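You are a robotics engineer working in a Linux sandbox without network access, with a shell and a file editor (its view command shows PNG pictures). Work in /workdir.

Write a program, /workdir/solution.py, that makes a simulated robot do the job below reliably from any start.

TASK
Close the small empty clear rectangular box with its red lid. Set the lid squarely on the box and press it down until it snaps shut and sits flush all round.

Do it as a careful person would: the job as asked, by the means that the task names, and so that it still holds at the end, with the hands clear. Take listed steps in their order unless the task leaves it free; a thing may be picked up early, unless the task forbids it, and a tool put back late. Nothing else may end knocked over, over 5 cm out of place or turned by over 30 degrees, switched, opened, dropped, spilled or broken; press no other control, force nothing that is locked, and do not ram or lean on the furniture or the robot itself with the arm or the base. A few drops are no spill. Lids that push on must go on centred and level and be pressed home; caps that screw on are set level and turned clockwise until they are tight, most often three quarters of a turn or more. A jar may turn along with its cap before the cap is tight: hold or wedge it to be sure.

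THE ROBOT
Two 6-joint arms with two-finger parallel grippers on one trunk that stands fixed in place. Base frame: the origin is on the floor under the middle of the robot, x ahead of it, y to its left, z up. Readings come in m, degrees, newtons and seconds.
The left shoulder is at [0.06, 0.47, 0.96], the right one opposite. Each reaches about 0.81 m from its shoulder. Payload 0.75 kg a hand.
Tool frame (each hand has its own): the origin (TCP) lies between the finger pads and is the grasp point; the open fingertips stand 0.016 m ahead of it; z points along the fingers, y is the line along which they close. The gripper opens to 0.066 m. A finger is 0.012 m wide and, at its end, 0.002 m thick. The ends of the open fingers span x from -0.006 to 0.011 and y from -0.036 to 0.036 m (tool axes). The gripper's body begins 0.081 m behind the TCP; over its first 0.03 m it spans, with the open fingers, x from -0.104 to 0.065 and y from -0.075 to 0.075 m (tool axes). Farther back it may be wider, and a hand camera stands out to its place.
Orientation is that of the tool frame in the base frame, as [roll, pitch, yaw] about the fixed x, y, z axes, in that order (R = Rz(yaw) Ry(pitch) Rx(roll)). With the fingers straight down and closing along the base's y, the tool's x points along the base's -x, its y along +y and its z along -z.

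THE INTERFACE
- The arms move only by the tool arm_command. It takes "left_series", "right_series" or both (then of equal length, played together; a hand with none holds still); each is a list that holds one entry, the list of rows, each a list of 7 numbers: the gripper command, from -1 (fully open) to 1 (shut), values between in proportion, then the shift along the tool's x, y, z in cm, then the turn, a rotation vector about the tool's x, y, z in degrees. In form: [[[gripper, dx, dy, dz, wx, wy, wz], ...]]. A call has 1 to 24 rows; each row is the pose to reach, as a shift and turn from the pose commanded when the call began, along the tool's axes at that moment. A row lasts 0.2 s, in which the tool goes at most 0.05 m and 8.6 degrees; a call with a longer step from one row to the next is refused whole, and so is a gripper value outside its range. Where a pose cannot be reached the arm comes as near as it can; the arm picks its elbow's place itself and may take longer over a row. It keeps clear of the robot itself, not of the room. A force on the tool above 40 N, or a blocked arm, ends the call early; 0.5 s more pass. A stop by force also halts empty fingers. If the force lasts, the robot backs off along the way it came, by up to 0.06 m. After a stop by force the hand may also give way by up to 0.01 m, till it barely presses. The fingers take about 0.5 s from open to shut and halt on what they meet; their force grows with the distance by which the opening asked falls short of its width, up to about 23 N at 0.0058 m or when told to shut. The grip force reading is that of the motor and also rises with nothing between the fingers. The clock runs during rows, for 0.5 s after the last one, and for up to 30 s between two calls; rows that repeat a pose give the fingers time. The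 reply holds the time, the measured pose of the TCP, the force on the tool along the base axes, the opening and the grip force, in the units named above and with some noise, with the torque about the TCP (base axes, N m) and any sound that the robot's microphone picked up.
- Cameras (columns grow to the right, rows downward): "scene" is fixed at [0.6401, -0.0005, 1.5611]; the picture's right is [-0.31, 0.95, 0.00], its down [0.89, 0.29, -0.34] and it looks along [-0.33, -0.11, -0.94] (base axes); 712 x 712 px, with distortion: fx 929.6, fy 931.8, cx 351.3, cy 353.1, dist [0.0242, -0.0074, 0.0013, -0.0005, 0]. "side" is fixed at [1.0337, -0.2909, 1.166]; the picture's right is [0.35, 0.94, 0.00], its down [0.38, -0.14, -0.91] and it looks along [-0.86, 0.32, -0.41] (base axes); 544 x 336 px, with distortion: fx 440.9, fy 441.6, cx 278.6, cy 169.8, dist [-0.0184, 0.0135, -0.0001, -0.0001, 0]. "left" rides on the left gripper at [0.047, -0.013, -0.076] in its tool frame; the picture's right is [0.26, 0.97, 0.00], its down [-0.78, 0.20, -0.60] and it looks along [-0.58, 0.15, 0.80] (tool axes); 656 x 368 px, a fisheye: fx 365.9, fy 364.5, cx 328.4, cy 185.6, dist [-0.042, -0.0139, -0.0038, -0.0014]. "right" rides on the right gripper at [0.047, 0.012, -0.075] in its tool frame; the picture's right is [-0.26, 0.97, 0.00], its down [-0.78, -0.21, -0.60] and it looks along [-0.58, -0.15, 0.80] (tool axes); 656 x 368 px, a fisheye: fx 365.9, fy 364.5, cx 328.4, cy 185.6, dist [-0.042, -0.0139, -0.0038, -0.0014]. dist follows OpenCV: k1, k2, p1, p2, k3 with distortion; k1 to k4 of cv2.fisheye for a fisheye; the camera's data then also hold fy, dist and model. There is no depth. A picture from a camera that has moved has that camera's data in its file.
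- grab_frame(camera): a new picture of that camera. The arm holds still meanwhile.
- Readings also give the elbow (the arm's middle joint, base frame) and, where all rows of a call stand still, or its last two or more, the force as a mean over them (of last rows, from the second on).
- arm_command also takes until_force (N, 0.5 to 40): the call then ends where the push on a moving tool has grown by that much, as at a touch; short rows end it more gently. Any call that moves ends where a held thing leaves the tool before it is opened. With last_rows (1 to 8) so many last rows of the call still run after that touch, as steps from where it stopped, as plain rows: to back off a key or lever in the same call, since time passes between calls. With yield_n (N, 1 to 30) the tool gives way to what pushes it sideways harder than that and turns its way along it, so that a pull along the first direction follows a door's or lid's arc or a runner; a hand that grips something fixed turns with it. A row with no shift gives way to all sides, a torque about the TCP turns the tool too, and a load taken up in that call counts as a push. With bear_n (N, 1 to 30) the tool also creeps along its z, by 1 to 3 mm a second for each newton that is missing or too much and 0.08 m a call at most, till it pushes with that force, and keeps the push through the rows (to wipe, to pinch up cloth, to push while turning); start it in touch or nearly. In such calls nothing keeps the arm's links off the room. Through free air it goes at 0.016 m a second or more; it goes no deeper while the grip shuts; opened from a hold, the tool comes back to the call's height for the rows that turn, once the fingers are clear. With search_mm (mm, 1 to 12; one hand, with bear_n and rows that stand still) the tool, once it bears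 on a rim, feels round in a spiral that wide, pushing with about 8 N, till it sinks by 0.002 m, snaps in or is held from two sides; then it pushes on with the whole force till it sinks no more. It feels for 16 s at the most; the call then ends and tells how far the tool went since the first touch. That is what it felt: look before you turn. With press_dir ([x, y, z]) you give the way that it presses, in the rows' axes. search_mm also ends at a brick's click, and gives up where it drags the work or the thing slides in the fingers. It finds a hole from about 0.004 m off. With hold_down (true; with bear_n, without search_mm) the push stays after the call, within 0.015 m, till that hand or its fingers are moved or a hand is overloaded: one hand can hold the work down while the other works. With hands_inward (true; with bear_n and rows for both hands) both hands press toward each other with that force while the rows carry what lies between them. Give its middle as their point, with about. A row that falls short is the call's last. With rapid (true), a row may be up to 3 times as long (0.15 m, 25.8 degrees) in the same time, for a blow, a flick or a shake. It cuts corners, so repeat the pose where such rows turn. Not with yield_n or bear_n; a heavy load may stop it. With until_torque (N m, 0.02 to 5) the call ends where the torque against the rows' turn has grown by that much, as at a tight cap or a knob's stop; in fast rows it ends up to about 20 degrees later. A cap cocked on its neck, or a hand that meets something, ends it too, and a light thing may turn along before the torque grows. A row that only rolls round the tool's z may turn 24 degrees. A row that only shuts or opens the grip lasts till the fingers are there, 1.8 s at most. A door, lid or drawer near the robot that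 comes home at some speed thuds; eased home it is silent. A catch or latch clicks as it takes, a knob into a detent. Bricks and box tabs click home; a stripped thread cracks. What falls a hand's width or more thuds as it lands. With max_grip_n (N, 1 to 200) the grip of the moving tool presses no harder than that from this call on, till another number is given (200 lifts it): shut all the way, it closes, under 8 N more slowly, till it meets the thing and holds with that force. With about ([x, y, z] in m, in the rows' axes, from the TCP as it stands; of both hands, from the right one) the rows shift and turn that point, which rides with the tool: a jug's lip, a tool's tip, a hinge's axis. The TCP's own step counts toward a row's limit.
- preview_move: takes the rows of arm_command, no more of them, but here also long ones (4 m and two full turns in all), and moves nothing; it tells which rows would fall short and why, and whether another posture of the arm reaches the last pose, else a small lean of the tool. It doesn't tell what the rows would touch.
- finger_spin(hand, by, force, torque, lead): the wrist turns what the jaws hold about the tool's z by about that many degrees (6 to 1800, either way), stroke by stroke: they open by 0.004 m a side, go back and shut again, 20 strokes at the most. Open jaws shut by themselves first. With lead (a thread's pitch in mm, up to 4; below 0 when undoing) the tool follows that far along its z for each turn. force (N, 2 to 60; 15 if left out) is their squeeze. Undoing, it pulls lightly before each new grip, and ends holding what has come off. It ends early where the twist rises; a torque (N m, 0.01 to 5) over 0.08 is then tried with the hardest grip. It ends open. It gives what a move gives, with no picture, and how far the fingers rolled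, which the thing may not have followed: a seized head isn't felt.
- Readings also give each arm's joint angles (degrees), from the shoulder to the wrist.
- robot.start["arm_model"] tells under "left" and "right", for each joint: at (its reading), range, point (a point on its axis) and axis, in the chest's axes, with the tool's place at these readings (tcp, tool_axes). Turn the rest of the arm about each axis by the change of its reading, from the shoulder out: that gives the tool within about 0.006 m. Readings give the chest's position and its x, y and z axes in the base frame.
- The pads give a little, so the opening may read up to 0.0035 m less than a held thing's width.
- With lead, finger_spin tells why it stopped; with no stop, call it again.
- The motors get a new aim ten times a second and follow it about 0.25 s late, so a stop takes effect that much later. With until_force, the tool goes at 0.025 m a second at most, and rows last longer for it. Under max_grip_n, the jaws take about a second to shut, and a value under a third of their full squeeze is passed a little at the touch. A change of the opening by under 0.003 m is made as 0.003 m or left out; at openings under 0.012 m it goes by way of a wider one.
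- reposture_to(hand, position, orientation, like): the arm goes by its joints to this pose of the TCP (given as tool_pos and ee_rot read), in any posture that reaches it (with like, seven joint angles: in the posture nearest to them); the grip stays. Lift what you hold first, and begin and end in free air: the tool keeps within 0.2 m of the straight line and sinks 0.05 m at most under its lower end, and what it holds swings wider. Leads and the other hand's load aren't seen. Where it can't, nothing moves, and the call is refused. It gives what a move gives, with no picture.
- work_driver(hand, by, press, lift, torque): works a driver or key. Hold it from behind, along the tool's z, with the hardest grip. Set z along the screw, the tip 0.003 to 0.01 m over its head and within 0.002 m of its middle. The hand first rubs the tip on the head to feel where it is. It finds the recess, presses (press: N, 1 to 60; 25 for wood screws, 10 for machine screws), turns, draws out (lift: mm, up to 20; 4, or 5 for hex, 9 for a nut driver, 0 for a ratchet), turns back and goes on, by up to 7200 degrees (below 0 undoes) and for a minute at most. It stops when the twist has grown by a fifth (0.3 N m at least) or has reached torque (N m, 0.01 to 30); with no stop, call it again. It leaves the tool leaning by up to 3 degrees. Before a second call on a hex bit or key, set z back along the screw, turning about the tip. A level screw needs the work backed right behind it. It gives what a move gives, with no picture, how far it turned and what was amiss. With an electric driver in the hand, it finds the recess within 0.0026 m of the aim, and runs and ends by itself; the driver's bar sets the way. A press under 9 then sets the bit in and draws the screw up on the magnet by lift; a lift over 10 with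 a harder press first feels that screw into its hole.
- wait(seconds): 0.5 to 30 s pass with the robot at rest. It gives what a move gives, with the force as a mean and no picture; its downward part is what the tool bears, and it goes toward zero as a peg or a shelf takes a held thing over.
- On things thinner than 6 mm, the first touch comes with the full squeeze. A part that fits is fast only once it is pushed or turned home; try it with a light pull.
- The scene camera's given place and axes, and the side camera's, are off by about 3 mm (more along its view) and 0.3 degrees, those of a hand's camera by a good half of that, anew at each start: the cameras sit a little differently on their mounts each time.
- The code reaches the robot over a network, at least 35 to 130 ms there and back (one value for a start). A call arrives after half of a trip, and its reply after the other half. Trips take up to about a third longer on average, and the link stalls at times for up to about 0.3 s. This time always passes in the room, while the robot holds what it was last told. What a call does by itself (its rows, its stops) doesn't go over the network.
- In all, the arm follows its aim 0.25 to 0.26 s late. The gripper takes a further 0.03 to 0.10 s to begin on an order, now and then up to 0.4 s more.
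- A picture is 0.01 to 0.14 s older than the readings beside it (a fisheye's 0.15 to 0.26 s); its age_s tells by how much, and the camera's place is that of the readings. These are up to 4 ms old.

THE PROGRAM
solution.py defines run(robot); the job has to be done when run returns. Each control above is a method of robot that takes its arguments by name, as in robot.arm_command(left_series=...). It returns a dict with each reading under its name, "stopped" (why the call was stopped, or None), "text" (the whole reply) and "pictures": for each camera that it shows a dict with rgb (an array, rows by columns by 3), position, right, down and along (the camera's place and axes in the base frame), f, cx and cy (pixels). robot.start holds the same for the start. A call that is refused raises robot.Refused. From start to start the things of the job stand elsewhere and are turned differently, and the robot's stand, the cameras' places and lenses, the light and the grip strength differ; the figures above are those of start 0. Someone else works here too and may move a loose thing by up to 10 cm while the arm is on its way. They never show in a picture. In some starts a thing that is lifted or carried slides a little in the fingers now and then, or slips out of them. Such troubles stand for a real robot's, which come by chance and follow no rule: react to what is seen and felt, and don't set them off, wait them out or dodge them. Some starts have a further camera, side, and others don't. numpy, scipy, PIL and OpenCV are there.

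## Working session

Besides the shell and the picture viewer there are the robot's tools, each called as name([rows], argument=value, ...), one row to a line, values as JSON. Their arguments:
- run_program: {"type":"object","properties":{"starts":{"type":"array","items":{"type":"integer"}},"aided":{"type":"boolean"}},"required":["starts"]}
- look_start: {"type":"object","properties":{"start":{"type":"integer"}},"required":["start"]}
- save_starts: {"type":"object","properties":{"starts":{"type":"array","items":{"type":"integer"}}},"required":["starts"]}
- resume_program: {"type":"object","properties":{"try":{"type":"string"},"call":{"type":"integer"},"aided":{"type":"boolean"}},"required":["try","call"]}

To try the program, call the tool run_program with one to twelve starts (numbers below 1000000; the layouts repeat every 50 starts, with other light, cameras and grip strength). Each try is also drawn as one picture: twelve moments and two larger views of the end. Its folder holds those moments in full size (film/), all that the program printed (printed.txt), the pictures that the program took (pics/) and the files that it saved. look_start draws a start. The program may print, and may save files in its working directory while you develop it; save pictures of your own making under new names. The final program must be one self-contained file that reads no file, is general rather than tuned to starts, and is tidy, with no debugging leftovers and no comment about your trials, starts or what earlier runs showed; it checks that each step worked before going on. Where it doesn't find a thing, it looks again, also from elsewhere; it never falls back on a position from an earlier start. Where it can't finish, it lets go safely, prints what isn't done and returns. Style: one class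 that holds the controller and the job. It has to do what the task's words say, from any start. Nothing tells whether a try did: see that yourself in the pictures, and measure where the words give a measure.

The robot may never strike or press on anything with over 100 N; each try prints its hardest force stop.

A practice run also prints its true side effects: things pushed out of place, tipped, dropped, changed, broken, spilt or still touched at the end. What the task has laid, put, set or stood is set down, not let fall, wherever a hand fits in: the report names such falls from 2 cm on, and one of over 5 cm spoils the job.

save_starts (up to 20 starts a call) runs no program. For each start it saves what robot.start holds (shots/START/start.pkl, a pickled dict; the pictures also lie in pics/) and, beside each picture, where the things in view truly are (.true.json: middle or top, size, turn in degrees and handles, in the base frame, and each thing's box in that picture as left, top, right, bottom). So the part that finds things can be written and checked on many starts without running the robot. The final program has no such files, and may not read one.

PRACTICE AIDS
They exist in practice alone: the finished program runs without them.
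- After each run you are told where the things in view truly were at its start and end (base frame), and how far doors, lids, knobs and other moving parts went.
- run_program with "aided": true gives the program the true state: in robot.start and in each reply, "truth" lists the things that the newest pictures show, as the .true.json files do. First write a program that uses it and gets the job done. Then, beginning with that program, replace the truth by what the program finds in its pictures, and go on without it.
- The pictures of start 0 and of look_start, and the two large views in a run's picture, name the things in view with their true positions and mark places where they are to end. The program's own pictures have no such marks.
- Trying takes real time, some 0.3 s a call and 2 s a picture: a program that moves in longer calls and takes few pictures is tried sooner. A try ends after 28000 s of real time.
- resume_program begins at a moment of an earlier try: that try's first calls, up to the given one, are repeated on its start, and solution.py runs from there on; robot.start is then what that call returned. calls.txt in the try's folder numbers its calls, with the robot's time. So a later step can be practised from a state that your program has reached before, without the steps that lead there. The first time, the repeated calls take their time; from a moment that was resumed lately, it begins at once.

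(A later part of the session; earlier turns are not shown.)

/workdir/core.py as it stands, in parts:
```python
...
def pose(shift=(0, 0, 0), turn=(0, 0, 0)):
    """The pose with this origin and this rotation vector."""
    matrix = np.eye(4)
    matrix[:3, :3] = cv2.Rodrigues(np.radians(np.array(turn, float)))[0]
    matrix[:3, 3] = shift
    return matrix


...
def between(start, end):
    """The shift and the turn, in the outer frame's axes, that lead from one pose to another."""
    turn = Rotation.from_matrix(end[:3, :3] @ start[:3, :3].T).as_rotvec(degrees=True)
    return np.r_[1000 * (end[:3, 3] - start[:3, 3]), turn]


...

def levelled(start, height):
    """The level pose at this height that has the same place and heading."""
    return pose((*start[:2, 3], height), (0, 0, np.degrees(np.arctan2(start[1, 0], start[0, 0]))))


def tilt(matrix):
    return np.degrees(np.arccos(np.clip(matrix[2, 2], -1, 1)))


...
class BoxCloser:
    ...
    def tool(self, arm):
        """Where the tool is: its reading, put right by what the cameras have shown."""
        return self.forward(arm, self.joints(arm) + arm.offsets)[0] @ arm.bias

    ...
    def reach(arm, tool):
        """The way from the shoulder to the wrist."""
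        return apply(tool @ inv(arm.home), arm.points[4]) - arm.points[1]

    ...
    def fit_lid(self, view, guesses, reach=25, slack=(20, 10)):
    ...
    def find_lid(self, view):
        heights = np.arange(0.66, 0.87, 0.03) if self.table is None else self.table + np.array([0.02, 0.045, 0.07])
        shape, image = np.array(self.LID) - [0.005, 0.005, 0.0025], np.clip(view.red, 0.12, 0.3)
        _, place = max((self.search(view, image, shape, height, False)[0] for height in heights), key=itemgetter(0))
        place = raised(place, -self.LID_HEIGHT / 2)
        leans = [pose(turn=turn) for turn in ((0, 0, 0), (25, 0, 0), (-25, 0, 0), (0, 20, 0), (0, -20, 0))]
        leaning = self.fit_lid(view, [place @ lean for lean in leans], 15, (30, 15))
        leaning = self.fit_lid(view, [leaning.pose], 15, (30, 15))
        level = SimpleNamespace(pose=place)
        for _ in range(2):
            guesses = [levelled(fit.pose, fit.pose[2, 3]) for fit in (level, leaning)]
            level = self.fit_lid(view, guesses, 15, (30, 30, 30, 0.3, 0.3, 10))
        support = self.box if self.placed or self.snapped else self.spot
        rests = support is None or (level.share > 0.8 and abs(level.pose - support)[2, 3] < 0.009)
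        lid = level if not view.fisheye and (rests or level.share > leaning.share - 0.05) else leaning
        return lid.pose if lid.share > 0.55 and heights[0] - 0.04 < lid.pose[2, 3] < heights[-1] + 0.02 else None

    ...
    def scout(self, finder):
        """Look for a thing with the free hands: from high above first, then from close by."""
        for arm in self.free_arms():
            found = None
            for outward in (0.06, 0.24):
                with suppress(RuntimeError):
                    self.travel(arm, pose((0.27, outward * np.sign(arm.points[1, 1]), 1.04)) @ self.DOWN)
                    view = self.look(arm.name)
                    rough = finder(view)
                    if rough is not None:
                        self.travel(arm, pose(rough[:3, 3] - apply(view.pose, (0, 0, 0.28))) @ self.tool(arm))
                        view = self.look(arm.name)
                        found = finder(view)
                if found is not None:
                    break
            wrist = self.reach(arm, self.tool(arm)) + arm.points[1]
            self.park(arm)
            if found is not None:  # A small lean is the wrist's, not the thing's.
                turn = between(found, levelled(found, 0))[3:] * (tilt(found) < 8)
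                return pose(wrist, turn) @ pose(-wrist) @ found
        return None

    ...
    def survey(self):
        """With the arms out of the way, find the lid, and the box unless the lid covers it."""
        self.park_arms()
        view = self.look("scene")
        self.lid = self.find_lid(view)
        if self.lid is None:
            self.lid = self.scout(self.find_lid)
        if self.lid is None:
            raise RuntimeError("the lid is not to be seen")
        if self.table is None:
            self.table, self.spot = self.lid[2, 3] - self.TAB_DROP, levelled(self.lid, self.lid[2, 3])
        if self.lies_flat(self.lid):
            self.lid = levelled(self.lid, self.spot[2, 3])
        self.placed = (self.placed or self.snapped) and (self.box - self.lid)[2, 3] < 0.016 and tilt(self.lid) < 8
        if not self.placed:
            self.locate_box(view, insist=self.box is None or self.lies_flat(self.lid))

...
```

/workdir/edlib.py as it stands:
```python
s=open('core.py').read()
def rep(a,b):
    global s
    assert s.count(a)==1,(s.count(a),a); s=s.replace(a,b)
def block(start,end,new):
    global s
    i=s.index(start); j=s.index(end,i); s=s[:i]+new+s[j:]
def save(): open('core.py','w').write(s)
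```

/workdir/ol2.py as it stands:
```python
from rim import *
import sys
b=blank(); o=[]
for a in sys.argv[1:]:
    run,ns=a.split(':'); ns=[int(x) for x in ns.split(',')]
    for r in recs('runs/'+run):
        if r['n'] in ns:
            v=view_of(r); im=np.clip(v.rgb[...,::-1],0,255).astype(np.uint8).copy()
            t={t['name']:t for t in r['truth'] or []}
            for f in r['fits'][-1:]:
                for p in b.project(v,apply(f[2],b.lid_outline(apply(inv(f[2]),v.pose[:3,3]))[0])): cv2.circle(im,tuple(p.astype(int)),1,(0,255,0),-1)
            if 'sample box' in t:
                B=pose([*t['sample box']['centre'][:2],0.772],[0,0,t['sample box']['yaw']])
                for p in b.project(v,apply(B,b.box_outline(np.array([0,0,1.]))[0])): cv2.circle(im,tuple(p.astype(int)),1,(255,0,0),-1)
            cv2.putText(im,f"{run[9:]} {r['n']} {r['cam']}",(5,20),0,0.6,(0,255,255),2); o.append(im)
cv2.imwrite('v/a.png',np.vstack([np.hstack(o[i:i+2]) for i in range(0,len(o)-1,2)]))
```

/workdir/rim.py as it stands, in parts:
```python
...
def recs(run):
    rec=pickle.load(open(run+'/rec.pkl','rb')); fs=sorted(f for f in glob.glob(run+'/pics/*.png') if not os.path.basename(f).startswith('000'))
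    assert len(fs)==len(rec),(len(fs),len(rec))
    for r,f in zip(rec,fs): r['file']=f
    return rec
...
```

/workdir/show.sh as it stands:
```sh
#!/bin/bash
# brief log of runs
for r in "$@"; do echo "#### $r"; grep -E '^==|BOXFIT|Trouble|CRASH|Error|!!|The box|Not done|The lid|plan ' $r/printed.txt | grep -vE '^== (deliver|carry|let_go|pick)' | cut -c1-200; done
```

```bash
cd /workdir && ./show.sh runs/030_start255 runs/030_start269 runs/030_start250 runs/030_start263 | grep -vE '== (survey|recover)|plan ' | cut -c1-185
```

```text
#### runs/030_start255
== SCOUT find_lid [ 0.5006 -0.1658  0.7022] rpy [16.1 -3.2 47.1]  box [0.396, -0.027, 0.75] -31.0 t0
== SCOUT find_box [ 0.4198 -0.0501  0.7817] rpy [  0.    0.  146.1]  box [0.396, -0.027, 0.75] -31.0 t0
== take call 16 t 34.1 right [ 0.5006 -0.1658  0.7022] rpy [16.1 -3.2 47.1] 14 -0.00034243534393241237 0.002
Trouble: the lid is not where it was
== SCOUT find_lid [ 0.5118 -0.1676  0.7328] rpy [ 0.  0. 41.]  box [0.396, -0.027, 0.75] -31.0 t0
== take call 29 t 60.6 right [ 0.5118 -0.1676  0.7328] rpy [ 0.  0. 41.] 18 0.001 0.002
== put call 46 t 84.9 right [ 0.4198 -0.0501  0.7442] rpy [  0.    0.  -33.9]
  BOXFIT right wide share 0.57 d [-21.7   5.4   4.7   1.6   7.6   2. ] rel [ 13.2   3.2  69.3   2.4 -17.9  -2.8] true [32.  -5.9 42.5] yaw -3.0 tilt 13
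== find_box_again call 57 t 100.5 right
== SCOUT find_box [ 0.3991 -0.0293  0.7705] rpy [  0.   0. 151.]  box [0.396, -0.027, 0.75] -31.0 t0 lid [0.556, -0.28, 0.93] 118.0 t12
Trouble: the rim was not seen below the lid
== put call 68 t 122.7 right [ 0.3991 -0.0293  0.7442] rpy [  0.   0. -29.]
  BOXFIT right wide share 0.50 d [ 2.5  5.7 23.9  3.  -0.1 -2.1] rel [ -0.7  -3.5  45.4  -2.7 -11.7   2.1] true [ 5.5 -1.4 40.5] yaw 7.0 tilt 13
== find_box_again call 75 t 129.4 right
== SCOUT find_box [ 0.4003 -0.0239  0.7717] rpy [  0.    0.  145.8]  box [0.395, -0.023, 0.75] -36.0 t0 lid [0.555, -0.248, 0.935] 123.0 t13
Trouble: the rim was not seen below the lid
== hand_over call 86 t 151.7 right [0.45   0.     0.8142] rpy [  0. -10.  80.] left 18
== take call 97 t 171.5 left [ 0.4512 -0.0008  0.8141] rpy [   0.3    9.8 -100. ] 18 0.001 0.0015
== put call 119 t 205.0 left [ 0.4003 -0.0239  0.7442] rpy [  0.    0.  -34.2]
  BOXFIT left wide share 0.73 d [ -2.8 -10.9  21.9  -1.5   1.2   5.1] rel [ -2.7   9.7  50.5   1.8 -10.1  -5. ] true [ 1.4  7.7 45.5] yaw -9.0 tilt 11
== find_box_again call 129 t 218.3 left
== SCOUT find_box [ 0.4218 -0.0479  0.7809] rpy [  0.    0.  152.7]  box [0.396, -0.027, 0.75] -25.0 t0 lid [0.59, 0.202, 0.943] -6.0 t11
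Trouble: the rim was not seen below the lid
== put call 140 t 240.7 left [ 0.4218 -0.0479  0.7442] rpy [  0.    0.  -27.3]
  BOXFIT left wide share 0.80 d [-25.8  20.4  18.6   3.9   3.9   2.4] rel [ 24.8  -4.8  52.2  -1.4 -15.3  -2.4] true [28.5 -4.5 41.5] yaw -2.0 tilt 10
== find_box_again call 147 t 247.7 left
== SCOUT find_box [ 0.4221 -0.049   0.7808] rpy [  0.    0.  152.6]  box [0.396, -0.027, 0.75] -25.0 t0 lid [0.619, 0.189, 0.939] 1.0 t11
Trouble: the rim was not seen below the lid
== put call 158 t 269.9 left [ 0.4221 -0.049   0.7442] rpy [  0.    0.  -27.4]
  BOXFIT left wide share 0.67 d [ -3.   -4.3 -13.3  -3.2   1.4   1.8] rel [ -1.3  -1.2  86.1   3.1 -10.3  -2.4] true [28.  -7.7 46.5] yaw -3.0 tilt 11
== find_box_again call 166 t 277.9 left
== SCOUT find_box [ 0.4218 -0.0499  0.7809] rpy [  0.    0.  152.6]  box [0.396, -0.027, 0.75] -25.0 t0 lid [0.617, 0.186, 0.937] 0.0 t11
Trouble: the rim was not seen below the lid
== put call 177 t 300.1 left [ 0.4218 -0.0499  0.7442] rpy [  0.    0.  -27.4]
  BOXFIT left wide share 0.77 d [-26.5  20.5  21.8   0.9   2.5   1.6] rel [ 27.3  -6.7  29.1   0.8 -15.6  -1.6] true [29.  -7.1 44.5] yaw -2.0 tilt 11
  BOXFIT left near share 0.87 d [ 1.2  1.9  3.2  0.4 -1.  -0. ] rel [ 9.6 -0.5 48.6 -1.6 -8.6 -0.1] true [ 8.5 -1.4 49.5] yaw -1.0 tilt 8
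== SCOUT find_lid [ 0.4224 -0.0538  0.7767] rpy [  0.    0.  151.6]  box [0.401, -0.032, 0.75] -26.0 t0
== press call 202 t 345.6
   !! 214 heard: snap
== SCOUT find_lid [ 0.4243 -0.0505  0.7756] rpy [  0.    0.  151.5]  box [0.403, -0.03, 0.75] -26.0 t0
The box is shut.
#### runs/030_start269
== SCOUT find_lid [ 0.5767 -0.1427  0.7307] rpy [ 0.  0. 47.]  box [0.465, 0.116, 0.75] 150.0 t0
== SCOUT find_box [0.4701 0.1181 0.7734] rpy [  0.    0.  153.2]  box [0.465, 0.116, 0.75] 150.0 t0
== take call 22 t 45.5 right [ 0.5767 -0.1427  0.7307] rpy [ 0.  0. 47.] 22 0.0 0.003
== hand_over call 39 t 70.8 right [0.45   0.     0.8427] rpy [  0. -10. 100.] left 18
== take call 49 t 86.2 left [ 0.4511 -0.0001  0.8431] rpy [  0.3   9.8 -79.9] 18 0.001 0.0015
== put call 69 t 119.2 left [0.4701 0.1181 0.7727] rpy [  0.    0.  -26.8]
  BOXFIT left wide share 0.88 d [-4.2  0.5 -2.7  0.2 -0.7 -3. ] rel [ 4.2  2.5 77.2 -0.8 -9.1  3.1] true [ 3.   2.9 74.5] yaw 3.0 tilt 10
  BOXFIT left near share 0.95 d [ 0.1  0.1  1.   0.2 -0.6  0.1] rel [12.2  2.  53.4 -1.2 -9.5 -0.2] true [10.2  2.3 55.5] yaw 0.0 tilt 11
== SCOUT find_lid [0.4756 0.1276 0.7717] rpy [  0.    0.  153.5]  box [0.472, 0.117, 0.75] 151.0 t0 lid [0.472, 0.117, 0.781] -29.0 t0
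== press call 106 t 188.2
   !! 117 heard: snap
== SCOUT find_lid [0.4787 0.1268 0.7709] rpy [  0.    0.  153.6]  box [0.474, 0.115, 0.75] 151.0 t0 lid [0.474, 0.115, 0.779] -29.0 t0
The box is shut.
#### runs/030_start250
== SCOUT find_lid [ 0.6065 -0.1805  0.7304] rpy [ 0.   0.  45.3]  box [0.519, -0.037, 0.75] -63.0 t0
== SCOUT find_box [ 0.5294 -0.0385  0.7777] rpy [  0.    0.  117.5]  box [0.519, -0.037, 0.75] -63.0 t0
== take call 16 t 35.5 right [ 0.6065 -0.1805  0.7304] rpy [ 0.   0.  45.3] 22 0.0 0.003
== hand_over call 31 t 56.1 right [0.45   0.     0.8424] rpy [ 0.  0. 80.] left 22
   !! 32 stopped in row 8 (right hand): the held thing left the tool; the commanded pose is now the measured one
Trouble: the right arm was stopped: stopped in row 8 (right hand): the held thing left the tool; the commanded pose is now the measured one
== SCOUT find_lid [ 0.6115 -0.1759  0.7311] rpy [ 0.   0.  45.3]  box [0.519, -0.037, 0.75] -63.0 t0
== SCOUT find_box [ 0.5305 -0.0397  0.7794] rpy [  0.    0.  117.8]  box [0.519, -0.037, 0.75] -63.0 t0
== take call 50 t 95.8 right [ 0.6115 -0.1759  0.7304] rpy [ 0.   0.  45.3] 22 0.0 0.003
== hand_over call 67 t 119.8 right [0.45   0.     0.8424] rpy [  0. -10.  80.] left 22
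== take call 77 t 133.5 left [0.4515 0.     0.8417] rpy [  0.6   9.9 -99.9] 22 0.001 0.0015
== put call 99 t 165.9 left [ 0.5305 -0.0397  0.7724] rpy [  0.    0.  -62.2]
  BOXFIT left wide share 0.74 d [-10.    3.1   4.   -0.8  -1.3   0.9] rel [ 3.3  9.5 60.7 -2.1 -7.2 -0.9] true [-0.5  9.4 65.5] yaw 1.0 tilt 10
  BOXFIT left near share 0.51 d [ 0.2 -0.8  0.6 -0.8 -0.3 -0.7] rel [ 5.   1.5 52.   0.  -9.   1. ] true [ 2.3  2.2 53.5] yaw 2.0 tilt 11
== find_box_again call 111 t 180.2 left
== SCOUT find_box [ 0.5273 -0.0415  0.775 ] rpy [  0.    0.  117.6]  box [0.519, -0.037, 0.75] -63.0 t0 lid [0.707, 0.24, 0.966] -33.0 t11
Trouble: the rim was not seen below the lid
== put call 122 t 202.6 left [ 0.5273 -0.0415  0.7724] rpy [  0.    0.  -62.4]
  BOXFIT left wide share 0.67 d [-9.8  5.7  1.3 -0.   0.6 -1.3] rel [ -0.2   5.3  69.6   0.1 -10.6   1.1] true [-2.7  5.8 70.5] yaw 1.0 tilt 11
== find_box_again call 130 t 210.2 left
== SCOUT find_box [ 0.5281 -0.0395  0.7747] rpy [  0.    0.  117.6]  box [0.519, -0.037, 0.75] -63.0 t0 lid [0.708, 0.241, 0.96] -34.0 t12
Trouble: the rim was not seen below the lid
== put call 141 t 232.3 left [ 0.5281 -0.0395  0.7724] rpy [  0.    0.  -62.4]
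  BOXFIT left wide share 0.78 d [-10.4   3.6   3.2  -0.1   0.2  -0.9] rel [-3.1  5.5 64.2  0.2 -9.9  0.9] true [-6.3  5.4 68.5] yaw 1.0 tilt 11
  BOXFIT left near share 0.59 d [ 0.3 -1.2 -1.2 -0.6 -0.1  0.3] rel [ 0.8 -1.6 56.   0.  -9.7 -0.5] true [-1.4 -2.7 56.5] yaw 0.0 tilt 11
== find_box_again call 152 t 242.8 left
== SCOUT find_box [ 0.5268 -0.0415  0.7751] rpy [  0.    0.  117.6]  box [0.519, -0.037, 0.75] -63.0 t0 lid [0.7, 0.235, 0.959] -35.0 t8
Trouble: the rim was not seen below the lid
== put call 163 t 265.1 left [ 0.5268 -0.0415  0.7724] rpy [  0.    0.  -62.4]
  BOXFIT left wide share 0.67 d [-9.6  5.4  2.  -0.1  0.3 -0.1] rel [ -5.2   5.5  70.    0.2 -10.5   0.1] true [-7.5  5.  70.5] yaw 1.0 tilt 11
== find_box_again call 171 t 272.5 left
== SCOUT find_box [ 0.5277 -0.0406  0.7754] rpy [  0.    0.  117.6]  box [0.519, -0.037, 0.75] -63.0 t0 lid [0.701, 0.248, 0.953] -34.0 t11
Trouble: the rim was not seen below the lid
== lay_down call 181 t 294.9 left
== SCOUT find_lid [ 0.5305 -0.0483  0.7807] rpy [  0.    0.  177.7]  box [0.519, -0.037, 0.75] -63.0 t0
== take call 196 t 332.9 right [ 0.5305 -0.0483  0.7807] rpy [-0.   0.  -2.3] 22 0.001 0.002
== hand_over call 214 t 362.4 right [0.45   0.     0.8424] rpy [ 0.  0. 60.] left 22
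== take call 222 t 374.5 left [ 0.4485 -0.0018  0.8407] rpy [   0.3   -0.2 -120.1] 22 0.001 0.0015
== put call 244 t 408.3 left [ 0.5277 -0.0406  0.7724] rpy [  0.    0.  -62.4]
  BOXFIT left wide share 0.78 d [-8.3  3.7  3.7 -0.1 -0.2 -0.3] rel [ 0.6  4.8 62.2  0.  -9.5  0.4] true [-0.8  4.9 64.5] yaw 0.0 tilt 9
  BOXFIT left near share 0.86 d [-0.1  0.6  1.5 -0.4 -0.4 -0.2] rel [ 8.7 -0.7 51.4 -0.3 -8.8  0.1] true [ 6.3 -0.9 53.5] yaw 0.0 tilt 9
== SCOUT find_lid [ 0.5223 -0.0461  0.7694] rpy [  0.    0.  117.1]  box [0.52, -0.044, 0.75] -63.0 t0
== press call 275 t 461.5
   !! 289 heard: snap
== SCOUT find_lid [ 0.5261 -0.0468  0.7685] rpy [  0.    0.  117.8]  box [0.523, -0.041, 0.75] -63.0 t0
The box is shut.
#### runs/030_start263
== SCOUT find_lid [ 0.5316 -0.1     0.7293] rpy [ 0.   0.  46.1]  box [0.395, 0.042, 0.75] -139.0 t0
== SCOUT find_box [0.3921 0.0413 0.7716] rpy [ 0.   0.  41.9]  box [0.395, 0.042, 0.75] -139.0 t0
== take call 16 t 34.6 right [ 0.5316 -0.1     0.7293] rpy [ 0.   0.  46.1] 18 0.0 0.003
== put call 32 t 56.3 right [0.3921 0.0413 0.7713] rpy [ 0.   0.  41.9]
  BOXFIT right wide share 0.97 d [ 6.   2.1  2.9 -0.6 -0.2 -0.5] rel [ -9.9  -0.2  64.4   0.7 -10.4   0.4] true [-10.7   1.5  66.5] yaw 1.0 tilt 10
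  BOXFIT right near share 0.90 d [ 0.4  0.2 -0.3  0.2  0.2 -0.1] rel [  9.4  -1.4  56.3  -0.7 -10.2  -0.3] true [ 8.6 -0.9 55.5] yaw 0.0 tilt 10
== SCOUT find_lid [0.3988 0.0539 0.7703] rpy [ 0.   0.  42.2]  box [0.399, 0.049, 0.75] -138.0 t0
== press call 63 t 112.3
   !! 75 heard: snap
== SCOUT find_lid [0.401  0.0503 0.7694] rpy [ 0.   0.  42.7]  box [0.402, 0.045, 0.75] -138.0 t0
The box is shut.
```

```bash
cd /workdir && python3 - <<EOF
from rim import *
print([(r['n'],r['cam']) for r in recs('runs/030_start255') if 'scout' in r['stage']])
EOF
python3 ol2.py 030_start255:5,8,12,15,64,66,135,138
```

```text
[(5, 'right'), (8, 'right'), (12, 'right'), (15, 'right'), (24, 'right'), (27, 'right'), (62, 'left'), (65, 'left'), (80, 'left'), (83, 'left'), (134, 'right'), (137, 'right'), (152, 'right'), (155, 'right'), (171, 'right'), (174, 'right'), (198, 'right'), (201, 'right'), (220, 'right'), (223, 'right')]
```

```bash
cd /workdir && python3 ol2.py 030_start255:5,8,12,15,24,27,62,65; grep -E '^  \[(5|8|27|201)\] lid' runs/030_start255/printed.txt | cut -c1-130
```

```text
  [5] lid right share 0.86 [ 0.4559 -0.1409  0.7061] rpy [ 6.2  3.6 44. ] d [ 3.9 -0.9 -5.4  1.9  6.9 -1.2]  box [0.396, -0.027, 0
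  [5] lid right share 0.86 [ 0.4558 -0.1409  0.7062] rpy [ 6.2  3.6 44. ] d [-0.   0.   0.1 -0.   0.   0. ]  box [0.396, -0.027, 0
  [5] lid right share 0.71 [ 0.4614 -0.144   0.6951] rpy [ 0.9  0.1 47.1] d [  9.4  -4.  -16.4   0.6   0.7   2.1]  box [0.396, -0.
  [5] lid right share 0.71 [ 0.4614 -0.144   0.6951] rpy [ 0.9  0.1 47.1] d [ 0.   0.   0.   0.6  0.7 -0. ]  box [0.396, -0.027, 0
  [8] lid right share 0.57 [ 0.5004 -0.1657  0.7024] rpy [16.1 -3.1 47. ] d [-31.6  -5.7  20.9  13.4   9.4   2.4]  box [0.396, -0.
  [8] lid right share 0.56 [ 0.5006 -0.1658  0.7022] rpy [16.1 -3.2 47.1] d [ 0.2 -0.1 -0.2  0.1 -0.1  0.1]  box [0.396, -0.027, 0
  [8] lid right share 0.72 [ 0.4876 -0.1553  0.7067] rpy [ 0.9 -0.4 44.1] d [-44.4   4.7  25.2   1.    0.4  -0.9]  box [0.396, -0.
  [8] lid right share 0.72 [ 0.4876 -0.1553  0.7067] rpy [ 1.  -0.4 44.1] d [-0.  -0.   0.   1.   0.4 -0. ]  box [0.396, -0.027, 0
  [27] lid right share 0.83 [ 0.4808 -0.1517  0.7154] rpy [ 5.7  2.2 41. ] d [ 14.8  -1.7 -13.3   2.6   5.5  -4.1]  box [0.396, -0
  [27] lid right share 0.81 [ 0.4806 -0.1516  0.7155] rpy [ 5.7  2.3 41. ] d [-0.2  0.   0.2  0.   0.1 -0. ]  box [0.396, -0.027, 
  [27] lid right share 0.68 [ 0.4869 -0.1547  0.7067] rpy [ 1.  -0.5 44.2] d [ 20.9  -4.7 -22.    1.1   0.4  -0.8]  box [0.396, -0
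  [27] lid right share 0.68 [ 0.4869 -0.1547  0.7067] rpy [ 1.  -0.5 44.2] d [0.  0.  0.  1.1 0.4 0. ]  box [0.396, -0.027, 0.75] 
  [201] lid right share 0.99 [ 0.3849 -0.0431  0.7582] rpy [  1.5  -6.5 151.6] d [-1.1 -1.1  4.5  1.9  6.4  1.7]  box [0.401, -0.0
  [201] lid right share 0.99 [ 0.3849 -0.0431  0.7582] rpy [  1.5  -6.5 151.6] d [-0. -0.  0. -0.  0.  0.]  box [0.401, -0.032, 0.
  [201] lid right share 0.48 [ 0.3892 -0.0442  0.7525] rpy [ -0.3  -2.9 151.1] d [ 3.2 -2.2 -1.2  1.7  2.3  1.1]  box [0.401, -0.0
  [201] lid right share 0.49 [ 0.3892 -0.0442  0.7525] rpy [ -0.3  -2.9 151.1] d [-0.  -0.   0.1  1.7  2.4  0. ]  box [0.401, -0.0
```

View /workdir/v/a.png

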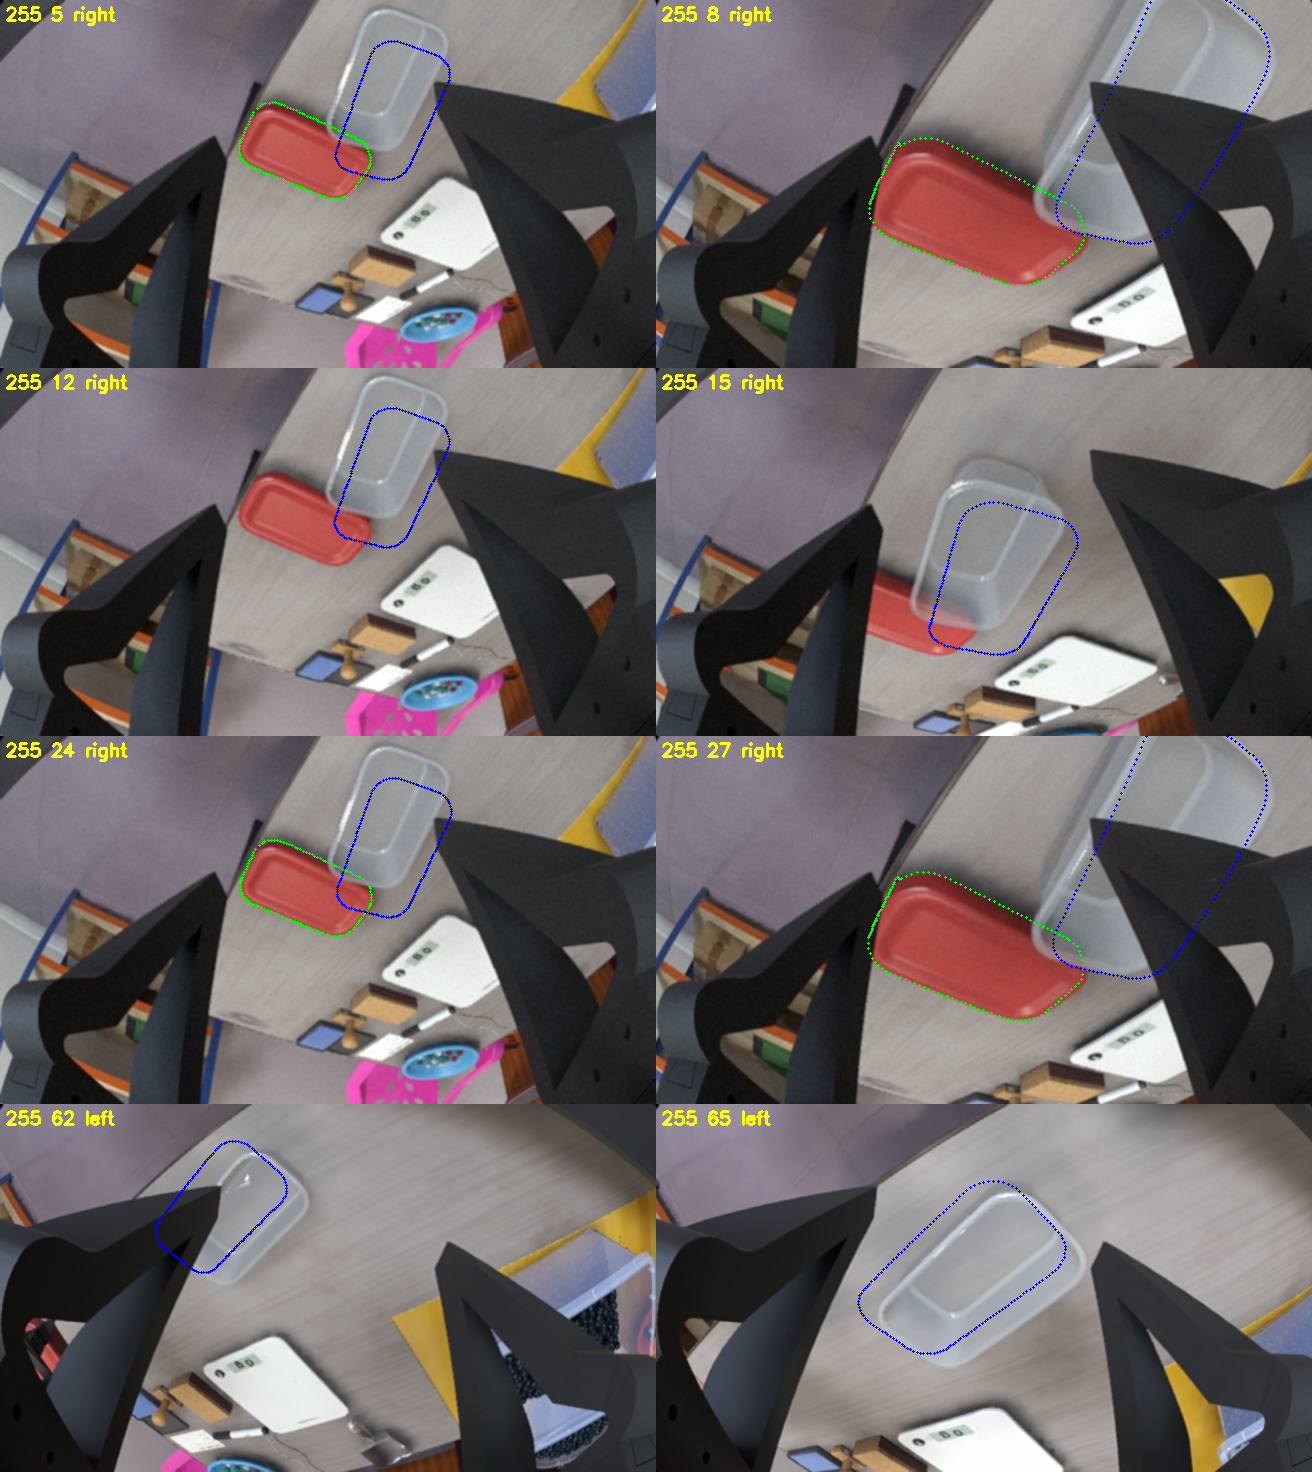

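```bash
cd /workdir && cat > ed18.py <<'EOF'
from edlib import *
rep('''def levelled(start, height):
    """The level pose at this height that has the same place and heading."""
    return pose((*start[:2, 3], height), (0, 0, np.degrees(np.arctan2(start[1, 0], start[0, 0]))))
''','''def levelled(start, height=None):
    """The level pose that has the same place and heading, at another height if one is given."""
    place = start[:3, 3] if height is None else (*start[:2, 3], height)
    return pose(place, (0, 0, np.degrees(np.arctan2(start[1, 0], start[0, 0]))))
''')
block("        leans = [pose(turn=turn) for turn in","        support = self.box if",'''        guesses = [place @ pose(turn=turn) for turn in ((0, 0, 0), (25, 0, 0), (-25, 0, 0), (0, 20, 0), (0, -20, 0))]
        for _ in range(2):
            leaning = self.fit_lid(view, guesses, 15, (30, 15))
            level = self.fit_lid(view, [place, levelled(leaning.pose)], 15, (30, 30, 30, 0.3, 0.3, 10))
            place, guesses = levelled(level.pose), [leaning.pose, level.pose]
''')
rep('''            wrist = self.reach(arm, self.tool(arm)) + arm.points[1]
''','''            hand = self.tool(arm)[:3, 3]
''')
rep('''            if found is not None:  # A small lean is the wrist's, not the thing's.
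                turn = between(found, levelled(found, 0))[3:] * (tilt(found) < 8)
                return pose(wrist, turn) @ pose(-wrist) @ found
''','''            if found is not None:  # A small lean is the hand's, not the thing's.
                turn = between(found, levelled(found))[3:] * (tilt(found) < 10)
                return pose(hand, turn) @ pose(-hand) @ found
''')
rep("levelled(self.lid, self.lid[2, 3])","levelled(self.lid)")
save()
EOF
python3 ed18.py; echo normal > mode.txt; python3 -c "import dev"; cp core.py core_v8.py
```

```text
(no output)
```

run_program(starts=[212,250,251,253,256,257,258,260,264,265,267,275], aided=true)

```text
start 212: the program ran to its end; ended at 95 s after 57 calls; force stops 0; side effects: none; picture: runs/031_start212/film.png
truly, at the start (base frame, m): sample box middle [0.371, 0.052, 0.75], turned -77.0 degrees; lid middle [0.53, -0.106, 0.738], turned -135.0 degrees; storage box middle [0.493, 0.487, 0.788], turned -129.0 degrees; kitchen scale middle [0.75, 0.092, 0.729], turned -45.0 degrees; kitchen scale tare button middle [0.728, -0.008, 0.739], slid to -0.0 (shut 0.0, open 0.002)
truly, at the end (base frame, m): sample box middle [0.37, 0.053, 0.75], turned -78.0 degrees; storage box middle [0.493, 0.487, 0.788], turned -129.0 degrees
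truly, parts that move: kitchen scale tare button slides from 0 (shut) to 2 (open) mm: -0 at the start, -0 to -0 on the way, -0 at the end

start 250: the program ran to its end; ended at 154 s after 92 calls; force stops 0; side effects: none; picture: runs/031_start250/film.png
truly, at the start (base frame, m): sample box middle [0.519, -0.037, 0.75], turned -63.0 degrees; lid middle [0.601, -0.177, 0.738], turned -135.0 degrees
truly, at the end (base frame, m): sample box middle [0.526, -0.039, 0.75], turned -63.0 degrees; storage box middle [0.564, 0.416, 0.788], turned -129.0 degrees; plastic dish middle [0.47, 0.724, 0.739], turned -135.0 degrees
truly, parts that move: kitchen scale tare button slides from 0 (shut) to 2 (open) mm: -0 at the start, -0 to -0 on the way, -0 at the end

start 251: the program ran to its end; ended at 94 s after 55 calls; force stops 0; side effects: none; picture: runs/031_start251/film.png
truly, at the start (base frame, m): sample box middle [0.439, -0.046, 0.75], turned 126.0 degrees; lid middle [0.53, -0.177, 0.738], turned -135.0 degrees; storage box middle [0.494, 0.416, 0.788], turned -129.0 degrees; kitchen scale tare button middle [0.728, -0.078, 0.739], slid to -0.0 (shut 0.0, open 0.002)
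truly, at the end (base frame, m): sample box middle [0.437, -0.039, 0.75], turned 127.0 degrees; storage box middle [0.494, 0.416, 0.788], turned -129.0 degrees; cord lock middle [0.45, 0.697, 0.73], turned -53.0 degrees; plastic dish middle [0.399, 0.724, 0.739], turned -135.0 degrees; burred cord lock middle [0.423, 0.72, 0.73], turned -87.0 degrees; cord lock middle [0.456, 0.712, 0.73], turned -173.0 degrees; cord lock without plunger middle [0.399, 0.741, 0.73], turned -95.0 degrees; cord lock middle [0.36, 0.75, 0.73], turned -125.0 degrees; cord lock middle [0.456, 0.728, 0.73], turned 5.0 degrees; cord lock middle [0.383, 0.755, 0.73], turned 15.0 degrees; cord lock middle [0.422, 0.756, 0.73], turned -165.0 degrees; burred cord lock middle [0.444, 0.76, 0.73], turned -105.0 degrees; cord lock middle [0.397, 0.781, 0.73], turned 65.0 degrees
truly, parts that move: kitchen scale tare button slides from 0 (shut) to 2 (open) mm: -0 at the start, -0 to -0 on the way, -0 at the end

start 253: the program ran to its end; ended at 136 s after 83 calls; force stops 0; side effects: none; picture: runs/031_start253/film.png
truly, at the start (base frame, m): sample box middle [0.397, 0.04, 0.75], turned -22.0 degrees; lid middle [0.53, -0.177, 0.738], turned -135.0 degrees; storage box middle [0.493, 0.416, 0.788], turned -129.0 degrees
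truly, at the end (base frame, m): sample box middle [0.407, 0.037, 0.75], turned -22.0 degrees; storage box middle [0.493, 0.416, 0.788], turned -129.0 degrees; burred cord lock middle [0.372, 0.673, 0.73], turned -50.0 degrees; plastic dish middle [0.399, 0.724, 0.739], turned -135.0 degrees
truly, parts that move: kitchen scale tare button slides from 0 (shut) to 2 (open) mm: -0 at the start, -0 to -0 on the way, -0 at the end

start 256: the program ran to its end; ended at 130 s after 82 calls; force stops 0; side effects: none; picture: runs/031_start256/film.png
truly, at the start (base frame, m): sample box middle [0.438, 0.038, 0.75], turned 132.0 degrees; storage box middle [0.494, 0.416, 0.788], turned -129.0 degrees; lid middle [0.53, -0.177, 0.738], turned -135.0 degrees
truly, at the end (base frame, m): sample box middle [0.443, 0.032, 0.75], turned 132.0 degrees; storage box middle [0.494, 0.416, 0.788], turned -129.0 degrees; plastic dish middle [0.399, 0.724, 0.739], turned -135.0 degrees
truly, parts that move: black cord lock plunger slides from 0 (shut) to 3 (open) mm: -0 at the start, -0 to -0 on the way, -0 at the end; kitchen scale tare button slides from 0 (shut) to 2 (open) mm: -0 at the start, -0 to -0 on the way, -0 at the end

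start 257: the program ran to its end; ended at 107 s after 62 calls; force stops 0; side effects: none; picture: runs/031_start257/film.png
truly, at the start (base frame, m): sample box middle [0.346, 0.11, 0.75], turned -106.0 degrees; lid middle [0.35, -0.1, 0.738], turned 180.0 degrees; kitchen scale tare button middle [0.559, -0.17, 0.739], slid to -0.0 (shut 0.0, open 0.002); sanding block middle [0.6, -0.265, 0.735], turned -178.0 degrees; kitchen scale middle [0.645, -0.115, 0.729], turned -90.0 degrees; rubber stamp middle [0.575, -0.345, 0.759], turned 180.0 degrees
truly, at the end (base frame, m): sample box middle [0.349, 0.117, 0.75], turned -105.0 degrees; rubber stamp middle [0.575, -0.345, 0.759], turned 180.0 degrees; ink pad middle [0.605, -0.445, 0.728], turned -90.0 degrees; lid middle [0.349, 0.117, 0.779], turned 75.0 degrees; sanding block middle [0.6, -0.265, 0.735], turned -178.0 degrees
truly, parts that move: kitchen scale tare button slides from 0 (shut) to 2 (open) mm: -0 at the start, -0 to -0 on the way, -0 at the end

start 258: the program ran to its end; ended at 147 s after 86 calls; force stops 0; side effects: none; picture: runs/031_start258/film.png
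truly, at the start (base frame, m): sample box middle [0.395, 0.026, 0.75], turned -36.0 degrees; storage box middle [0.493, 0.416, 0.788], turned -129.0 degrees; lid middle [0.53, -0.177, 0.738], turned -135.0 degrees; kitchen scale middle [0.75, 0.021, 0.729], turned -45.0 degrees
truly, at the end (base frame, m): sample box middle [0.401, 0.025, 0.75], turned -35.0 degrees; storage box middle [0.493, 0.416, 0.788], turned -129.0 degrees; plastic dish middle [0.399, 0.724, 0.739], turned -135.0 degrees; cord lock without plunger middle [0.398, 0.741, 0.73], turned -95.0 degrees
truly, parts that move: black cord lock plunger slides from 0 (shut) to 3 (open) mm: -0 at the start, -0 to -0 on the way, -0 at the end; kitchen scale tare button slides from 0 (shut) to 2 (open) mm: -0 at the start, -0 to -0 on the way, -0 at the end

start 260: the program ran to its end; ended at 94 s after 57 calls; force stops 0; side effects: none; picture: runs/031_start260/film.png
truly, at the start (base frame, m): sample box middle [0.346, 0.156, 0.75], turned -89.0 degrees; lid middle [0.495, -0.141, 0.738], turned -135.0 degrees; kitchen scale tare button middle [0.692, -0.043, 0.739], slid to -0.0 (shut 0.0, open 0.002); storage box middle [0.458, 0.451, 0.788], turned -129.0 degrees; kitchen scale middle [0.714, 0.057, 0.729], turned -45.0 degrees
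truly, at the end (base frame, m): sample box middle [0.345, 0.16, 0.75], turned -88.0 degrees; storage box middle [0.458, 0.451, 0.788], turned -129.0 degrees; lid middle [0.345, 0.16, 0.779], turned -88.0 degrees
truly, parts that move: kitchen scale tare button slides from 0 (shut) to 2 (open) mm: -0 at the start, -0 to -0 on the way, -0 at the end

start 264: the program ran to its end; ended at 170 s after 94 calls; force stops 0; side effects: none; picture: runs/031_start264/film.png
truly, at the start (base frame, m): sample box middle [0.336, 0.082, 0.75], turned -12.0 degrees; lid middle [0.35, -0.1, 0.738], turned -180.0 degrees; kitchen scale tare button middle [0.559, -0.17, 0.739], slid to -0.0 (shut 0.0, open 0.002); sanding block middle [0.6, -0.265, 0.735], turned -178.0 degrees; kitchen scale middle [0.645, -0.115, 0.729], turned -90.0 degrees
truly, at the end (base frame, m): sample box middle [0.379, 0.071, 0.75], turned -15.0 degrees; rubber stamp middle [0.575, -0.345, 0.759], turned -180.0 degrees; ink pad middle [0.605, -0.445, 0.728], turned -90.0 degrees; sanding block middle [0.6, -0.265, 0.735], turned -178.0 degrees
truly, parts that move: kitchen scale tare button slides from 0 (shut) to 2 (open) mm: -0 at the start, -0 to -0 on the way, -0 at the end

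start 265: the program ran to its end; ended at 248 s after 152 calls; force stops 1, the hardest at 40 N; side effects: none; picture: runs/031_start265/film.png
truly, at the start (base frame, m): sample box middle [0.419, 0.07, 0.75], turned 152.0 degrees; lid middle [0.53, -0.177, 0.738], turned -135.0 degrees; storage box middle [0.494, 0.416, 0.788], turned -129.0 degrees; kitchen scale tare button middle [0.728, -0.078, 0.739], slid to -0.0 (shut 0.0, open 0.002)
truly, at the end (base frame, m): sample box middle [0.442, 0.067, 0.75], turned 156.0 degrees; storage box middle [0.494, 0.416, 0.788], turned -129.0 degrees; plastic dish middle [0.399, 0.724, 0.739], turned -135.0 degrees
truly, parts that move: kitchen scale tare button slides from 0 (shut) to 2 (open) mm: -0 at the start, -0 to -0 on the way, -0 at the end

start 267: the program ran to its end; ended at 142 s after 85 calls; force stops 0; side effects: none; picture: runs/031_start267/film.png
truly, at the start (base frame, m): sample box middle [0.37, 0.093, 0.75], turned 126.0 degrees; lid middle [0.53, -0.177, 0.738], turned -135.0 degrees; storage box middle [0.493, 0.416, 0.788], turned -129.0 degrees
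truly, at the end (base frame, m): sample box middle [0.382, 0.083, 0.75], turned 130.0 degrees; storage box middle [0.493, 0.416, 0.788], turned -129.0 degrees; plastic dish middle [0.399, 0.724, 0.739], turned -135.0 degrees; cord lock without plunger middle [0.398, 0.741, 0.73], turned -95.0 degrees; cord lock middle [0.36, 0.75, 0.73], turned -125.0 degrees; cord lock middle [0.383, 0.755, 0.73], turned 15.0 degrees; cord lock middle [0.422, 0.756, 0.73], turned -165.0 degrees; lid middle [0.382, 0.083, 0.779], turned -50.0 degrees; cord lock middle [0.397, 0.781, 0.73], turned 65.0 degrees
truly, parts that move: black cord lock plunger slides from 0 (shut) to 3 (open) mm: -0 at the start, -0 to -0 on the way, -0 at the end; kitchen scale tare button slides from 0 (shut) to 2 (open) mm: -0 at the start, -0 to -0 on the way, -0 at the end

start 275: the program ran to its end; ended at 92 s after 56 calls; force stops 0; side effects: none; picture: runs/031_start275/film.png
truly, at the start (base frame, m): sample box middle [0.354, 0.097, 0.75], turned 35.0 degrees; lid middle [0.35, -0.1, 0.738], turned 180.0 degrees; kitchen scale tare button middle [0.559, -0.17, 0.739], slid to -0.0 (shut 0.0, open 0.002); kitchen scale middle [0.645, -0.115, 0.729], turned -90.0 degrees; sanding block middle [0.6, -0.265, 0.735], turned -178.0 degrees; rubber stamp middle [0.575, -0.345, 0.759], turned 180.0 degrees; marker pen middle [0.73, -0.285, 0.729], turned -100.0 degrees
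truly, at the end (base frame, m): sample box middle [0.361, 0.098, 0.75], turned 36.0 degrees; rubber stamp middle [0.575, -0.345, 0.759], turned 180.0 degrees; ink pad middle [0.605, -0.445, 0.728], turned -90.0 degrees; lid middle [0.361, 0.098, 0.779], turned -144.0 degrees; sanding block middle [0.6, -0.265, 0.735], turned -178.0 degrees
truly, parts that move: kitchen scale tare button slides from 0 (shut) to 2 (open) mm: -0 at the start, -0 to -0 on the way, -0 at the end
```

```bash
cd /workdir && cat > sum.sh <<'EOF'
#!/bin/bash
for r in "$@"; do echo $r T$(grep -c Trouble $r/printed.txt) S$(grep -c 'heard.*snap' $r/printed.txt) "$(grep -E '^The box|^Not done|^The lid|CRASH' $r/printed.txt)" $(grep -E 'BOXFIT' $r/printed.txt | awk '{printf "%s ",$5}') "$(grep -oE 'lid \[[^]]*\] [-0-9.]+ t[0-9]+' $r/printed.txt | tail -1)"; done
EOF
chmod +x sum.sh; ./sum.sh runs/031_*; ./show.sh runs/031_start265 | cut -c1-200
```

```text
runs/031_start212 T0 S1 The box is shut. 0.98 0.97 lid [0.37, 0.053, 0.779] -78.0 t0
runs/031_start250 T1 S1 The box is shut. 0.84 0.74 lid [0.526, -0.039, 0.779] -63.0 t0
runs/031_start251 T0 S1 The box is shut. 0.94 0.89 lid [0.437, -0.039, 0.779] -53.0 t0
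runs/031_start253 T0 S1 The box is shut. 0.82 0.87 lid [0.407, 0.037, 0.779] -22.0 t0
runs/031_start256 T0 S1 The box is shut. 0.95 0.92 lid [0.443, 0.032, 0.779] -48.0 t0
runs/031_start257 T0 S1 The box is shut. 1.00 0.93 lid [0.349, 0.117, 0.779] 75.0 t0
runs/031_start258 T0 S1 The box is shut. 0.95 0.95 lid [0.401, 0.025, 0.779] -35.0 t0
runs/031_start260 T0 S1 The box is shut. 0.95 0.87 lid [0.345, 0.16, 0.779] -88.0 t0
runs/031_start264 T0 S1 The box is shut. 0.98 0.93 lid [0.379, 0.071, 0.779] 165.0 t0
runs/031_start265 T1 S1 The box is shut. 0.94 0.90 0.90 0.86 lid [0.442, 0.067, 0.779] -24.0 t0
runs/031_start267 T0 S1 The box is shut. 1.00 0.86 lid [0.382, 0.083, 0.779] -50.0 t0
runs/031_start275 T0 S1 The box is shut. 1.00 0.90 lid [0.361, 0.098, 0.779] -144.0 t0
#### runs/031_start265
== survey call 0 t 0.0
  plan 4.6 right [ 0.5311 -0.173   0.7291] rpy [ 0.   0.  44.8] 18 4.3 s
== take call 3 t 6.2 right [ 0.5311 -0.173   0.7291] rpy [ 0.   0.  44.8] 18 0.0 0.003
== hand_over call 20 t 33.8 right [0.45   0.     0.8411] rpy [  0. -10. 100.] left 18
== take call 29 t 47.2 left [ 0.449  -0.0008  0.8398] rpy [  0.    9.3 -80.2] 18 0.001 0.0015
== put call 51 t 81.4 left [0.4207 0.0747 0.7711] rpy [  0.    0.  -27.5]
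  BOXFIT left wide share 0.94 d [-1.8 -1.5  2.4 -0.3  0.7 -0.9] rel [ -0.9  -0.3  68.1   1.1 -11.2   0.5] true [-2.2 -0.1 70.5] yaw 1.0 tilt 10
  BOXFIT left near share 0.90 d [ 0.3  0.2  0.4 -0.1 -0.2  0.2] rel [ 9.9  2.2 54.2 -0.1 -9.6 -0.2] true [ 8.   2.  54.5] yaw 0.0 tilt 10
== survey call 69 t 110.5
== press call 72 t 115.9
   !! 91 stopped in row 6 (left hand): the force on the tool passed its limit at 40 N (the readings are from after the stop); the commanded pose is now the measured one
Trouble: the left arm was stopped: stopped in row 6 (left hand): the force on the tool passed its limit at 40 N (the readings are from after the stop); the commanded pose is now the measured one
== recover call 91 t 147.2
== survey call 93 t 153.4
  plan 16.0 left [0.4371 0.0689 0.7782] rpy [-13.    2.4 -28.8] 22 0.0 s
== take call 94 t 153.4 left [0.4371 0.0689 0.7782] rpy [-13.    2.4 -28.8] 22 0.001 0.002
== put call 111 t 177.0 left [0.43   0.0713 0.7711] rpy [  0.    0.  -26.8]
  BOXFIT left wide share 0.90 d [ 3.5 -6.6  0.3  0.9 -0.3  0.1] rel [-13.8   7.5  69.6  -1.6 -10.6   0.1] true [-16.6   6.2  71.5] yaw 2.0 tilt 12
  BOXFIT left near share 0.86 d [-0.   0.2  1.6 -0.1 -0.   0.3] rel [ 5.4  2.4 50.2  0.1 -9.8 -0. ] true [ 2.2  2.2 54.5] yaw 2.0 tilt 12
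== survey call 129 t 204.6
== press call 132 t 210.3
   !! 148 heard: snap
== survey call 149 t 240.1
The box is shut.
```

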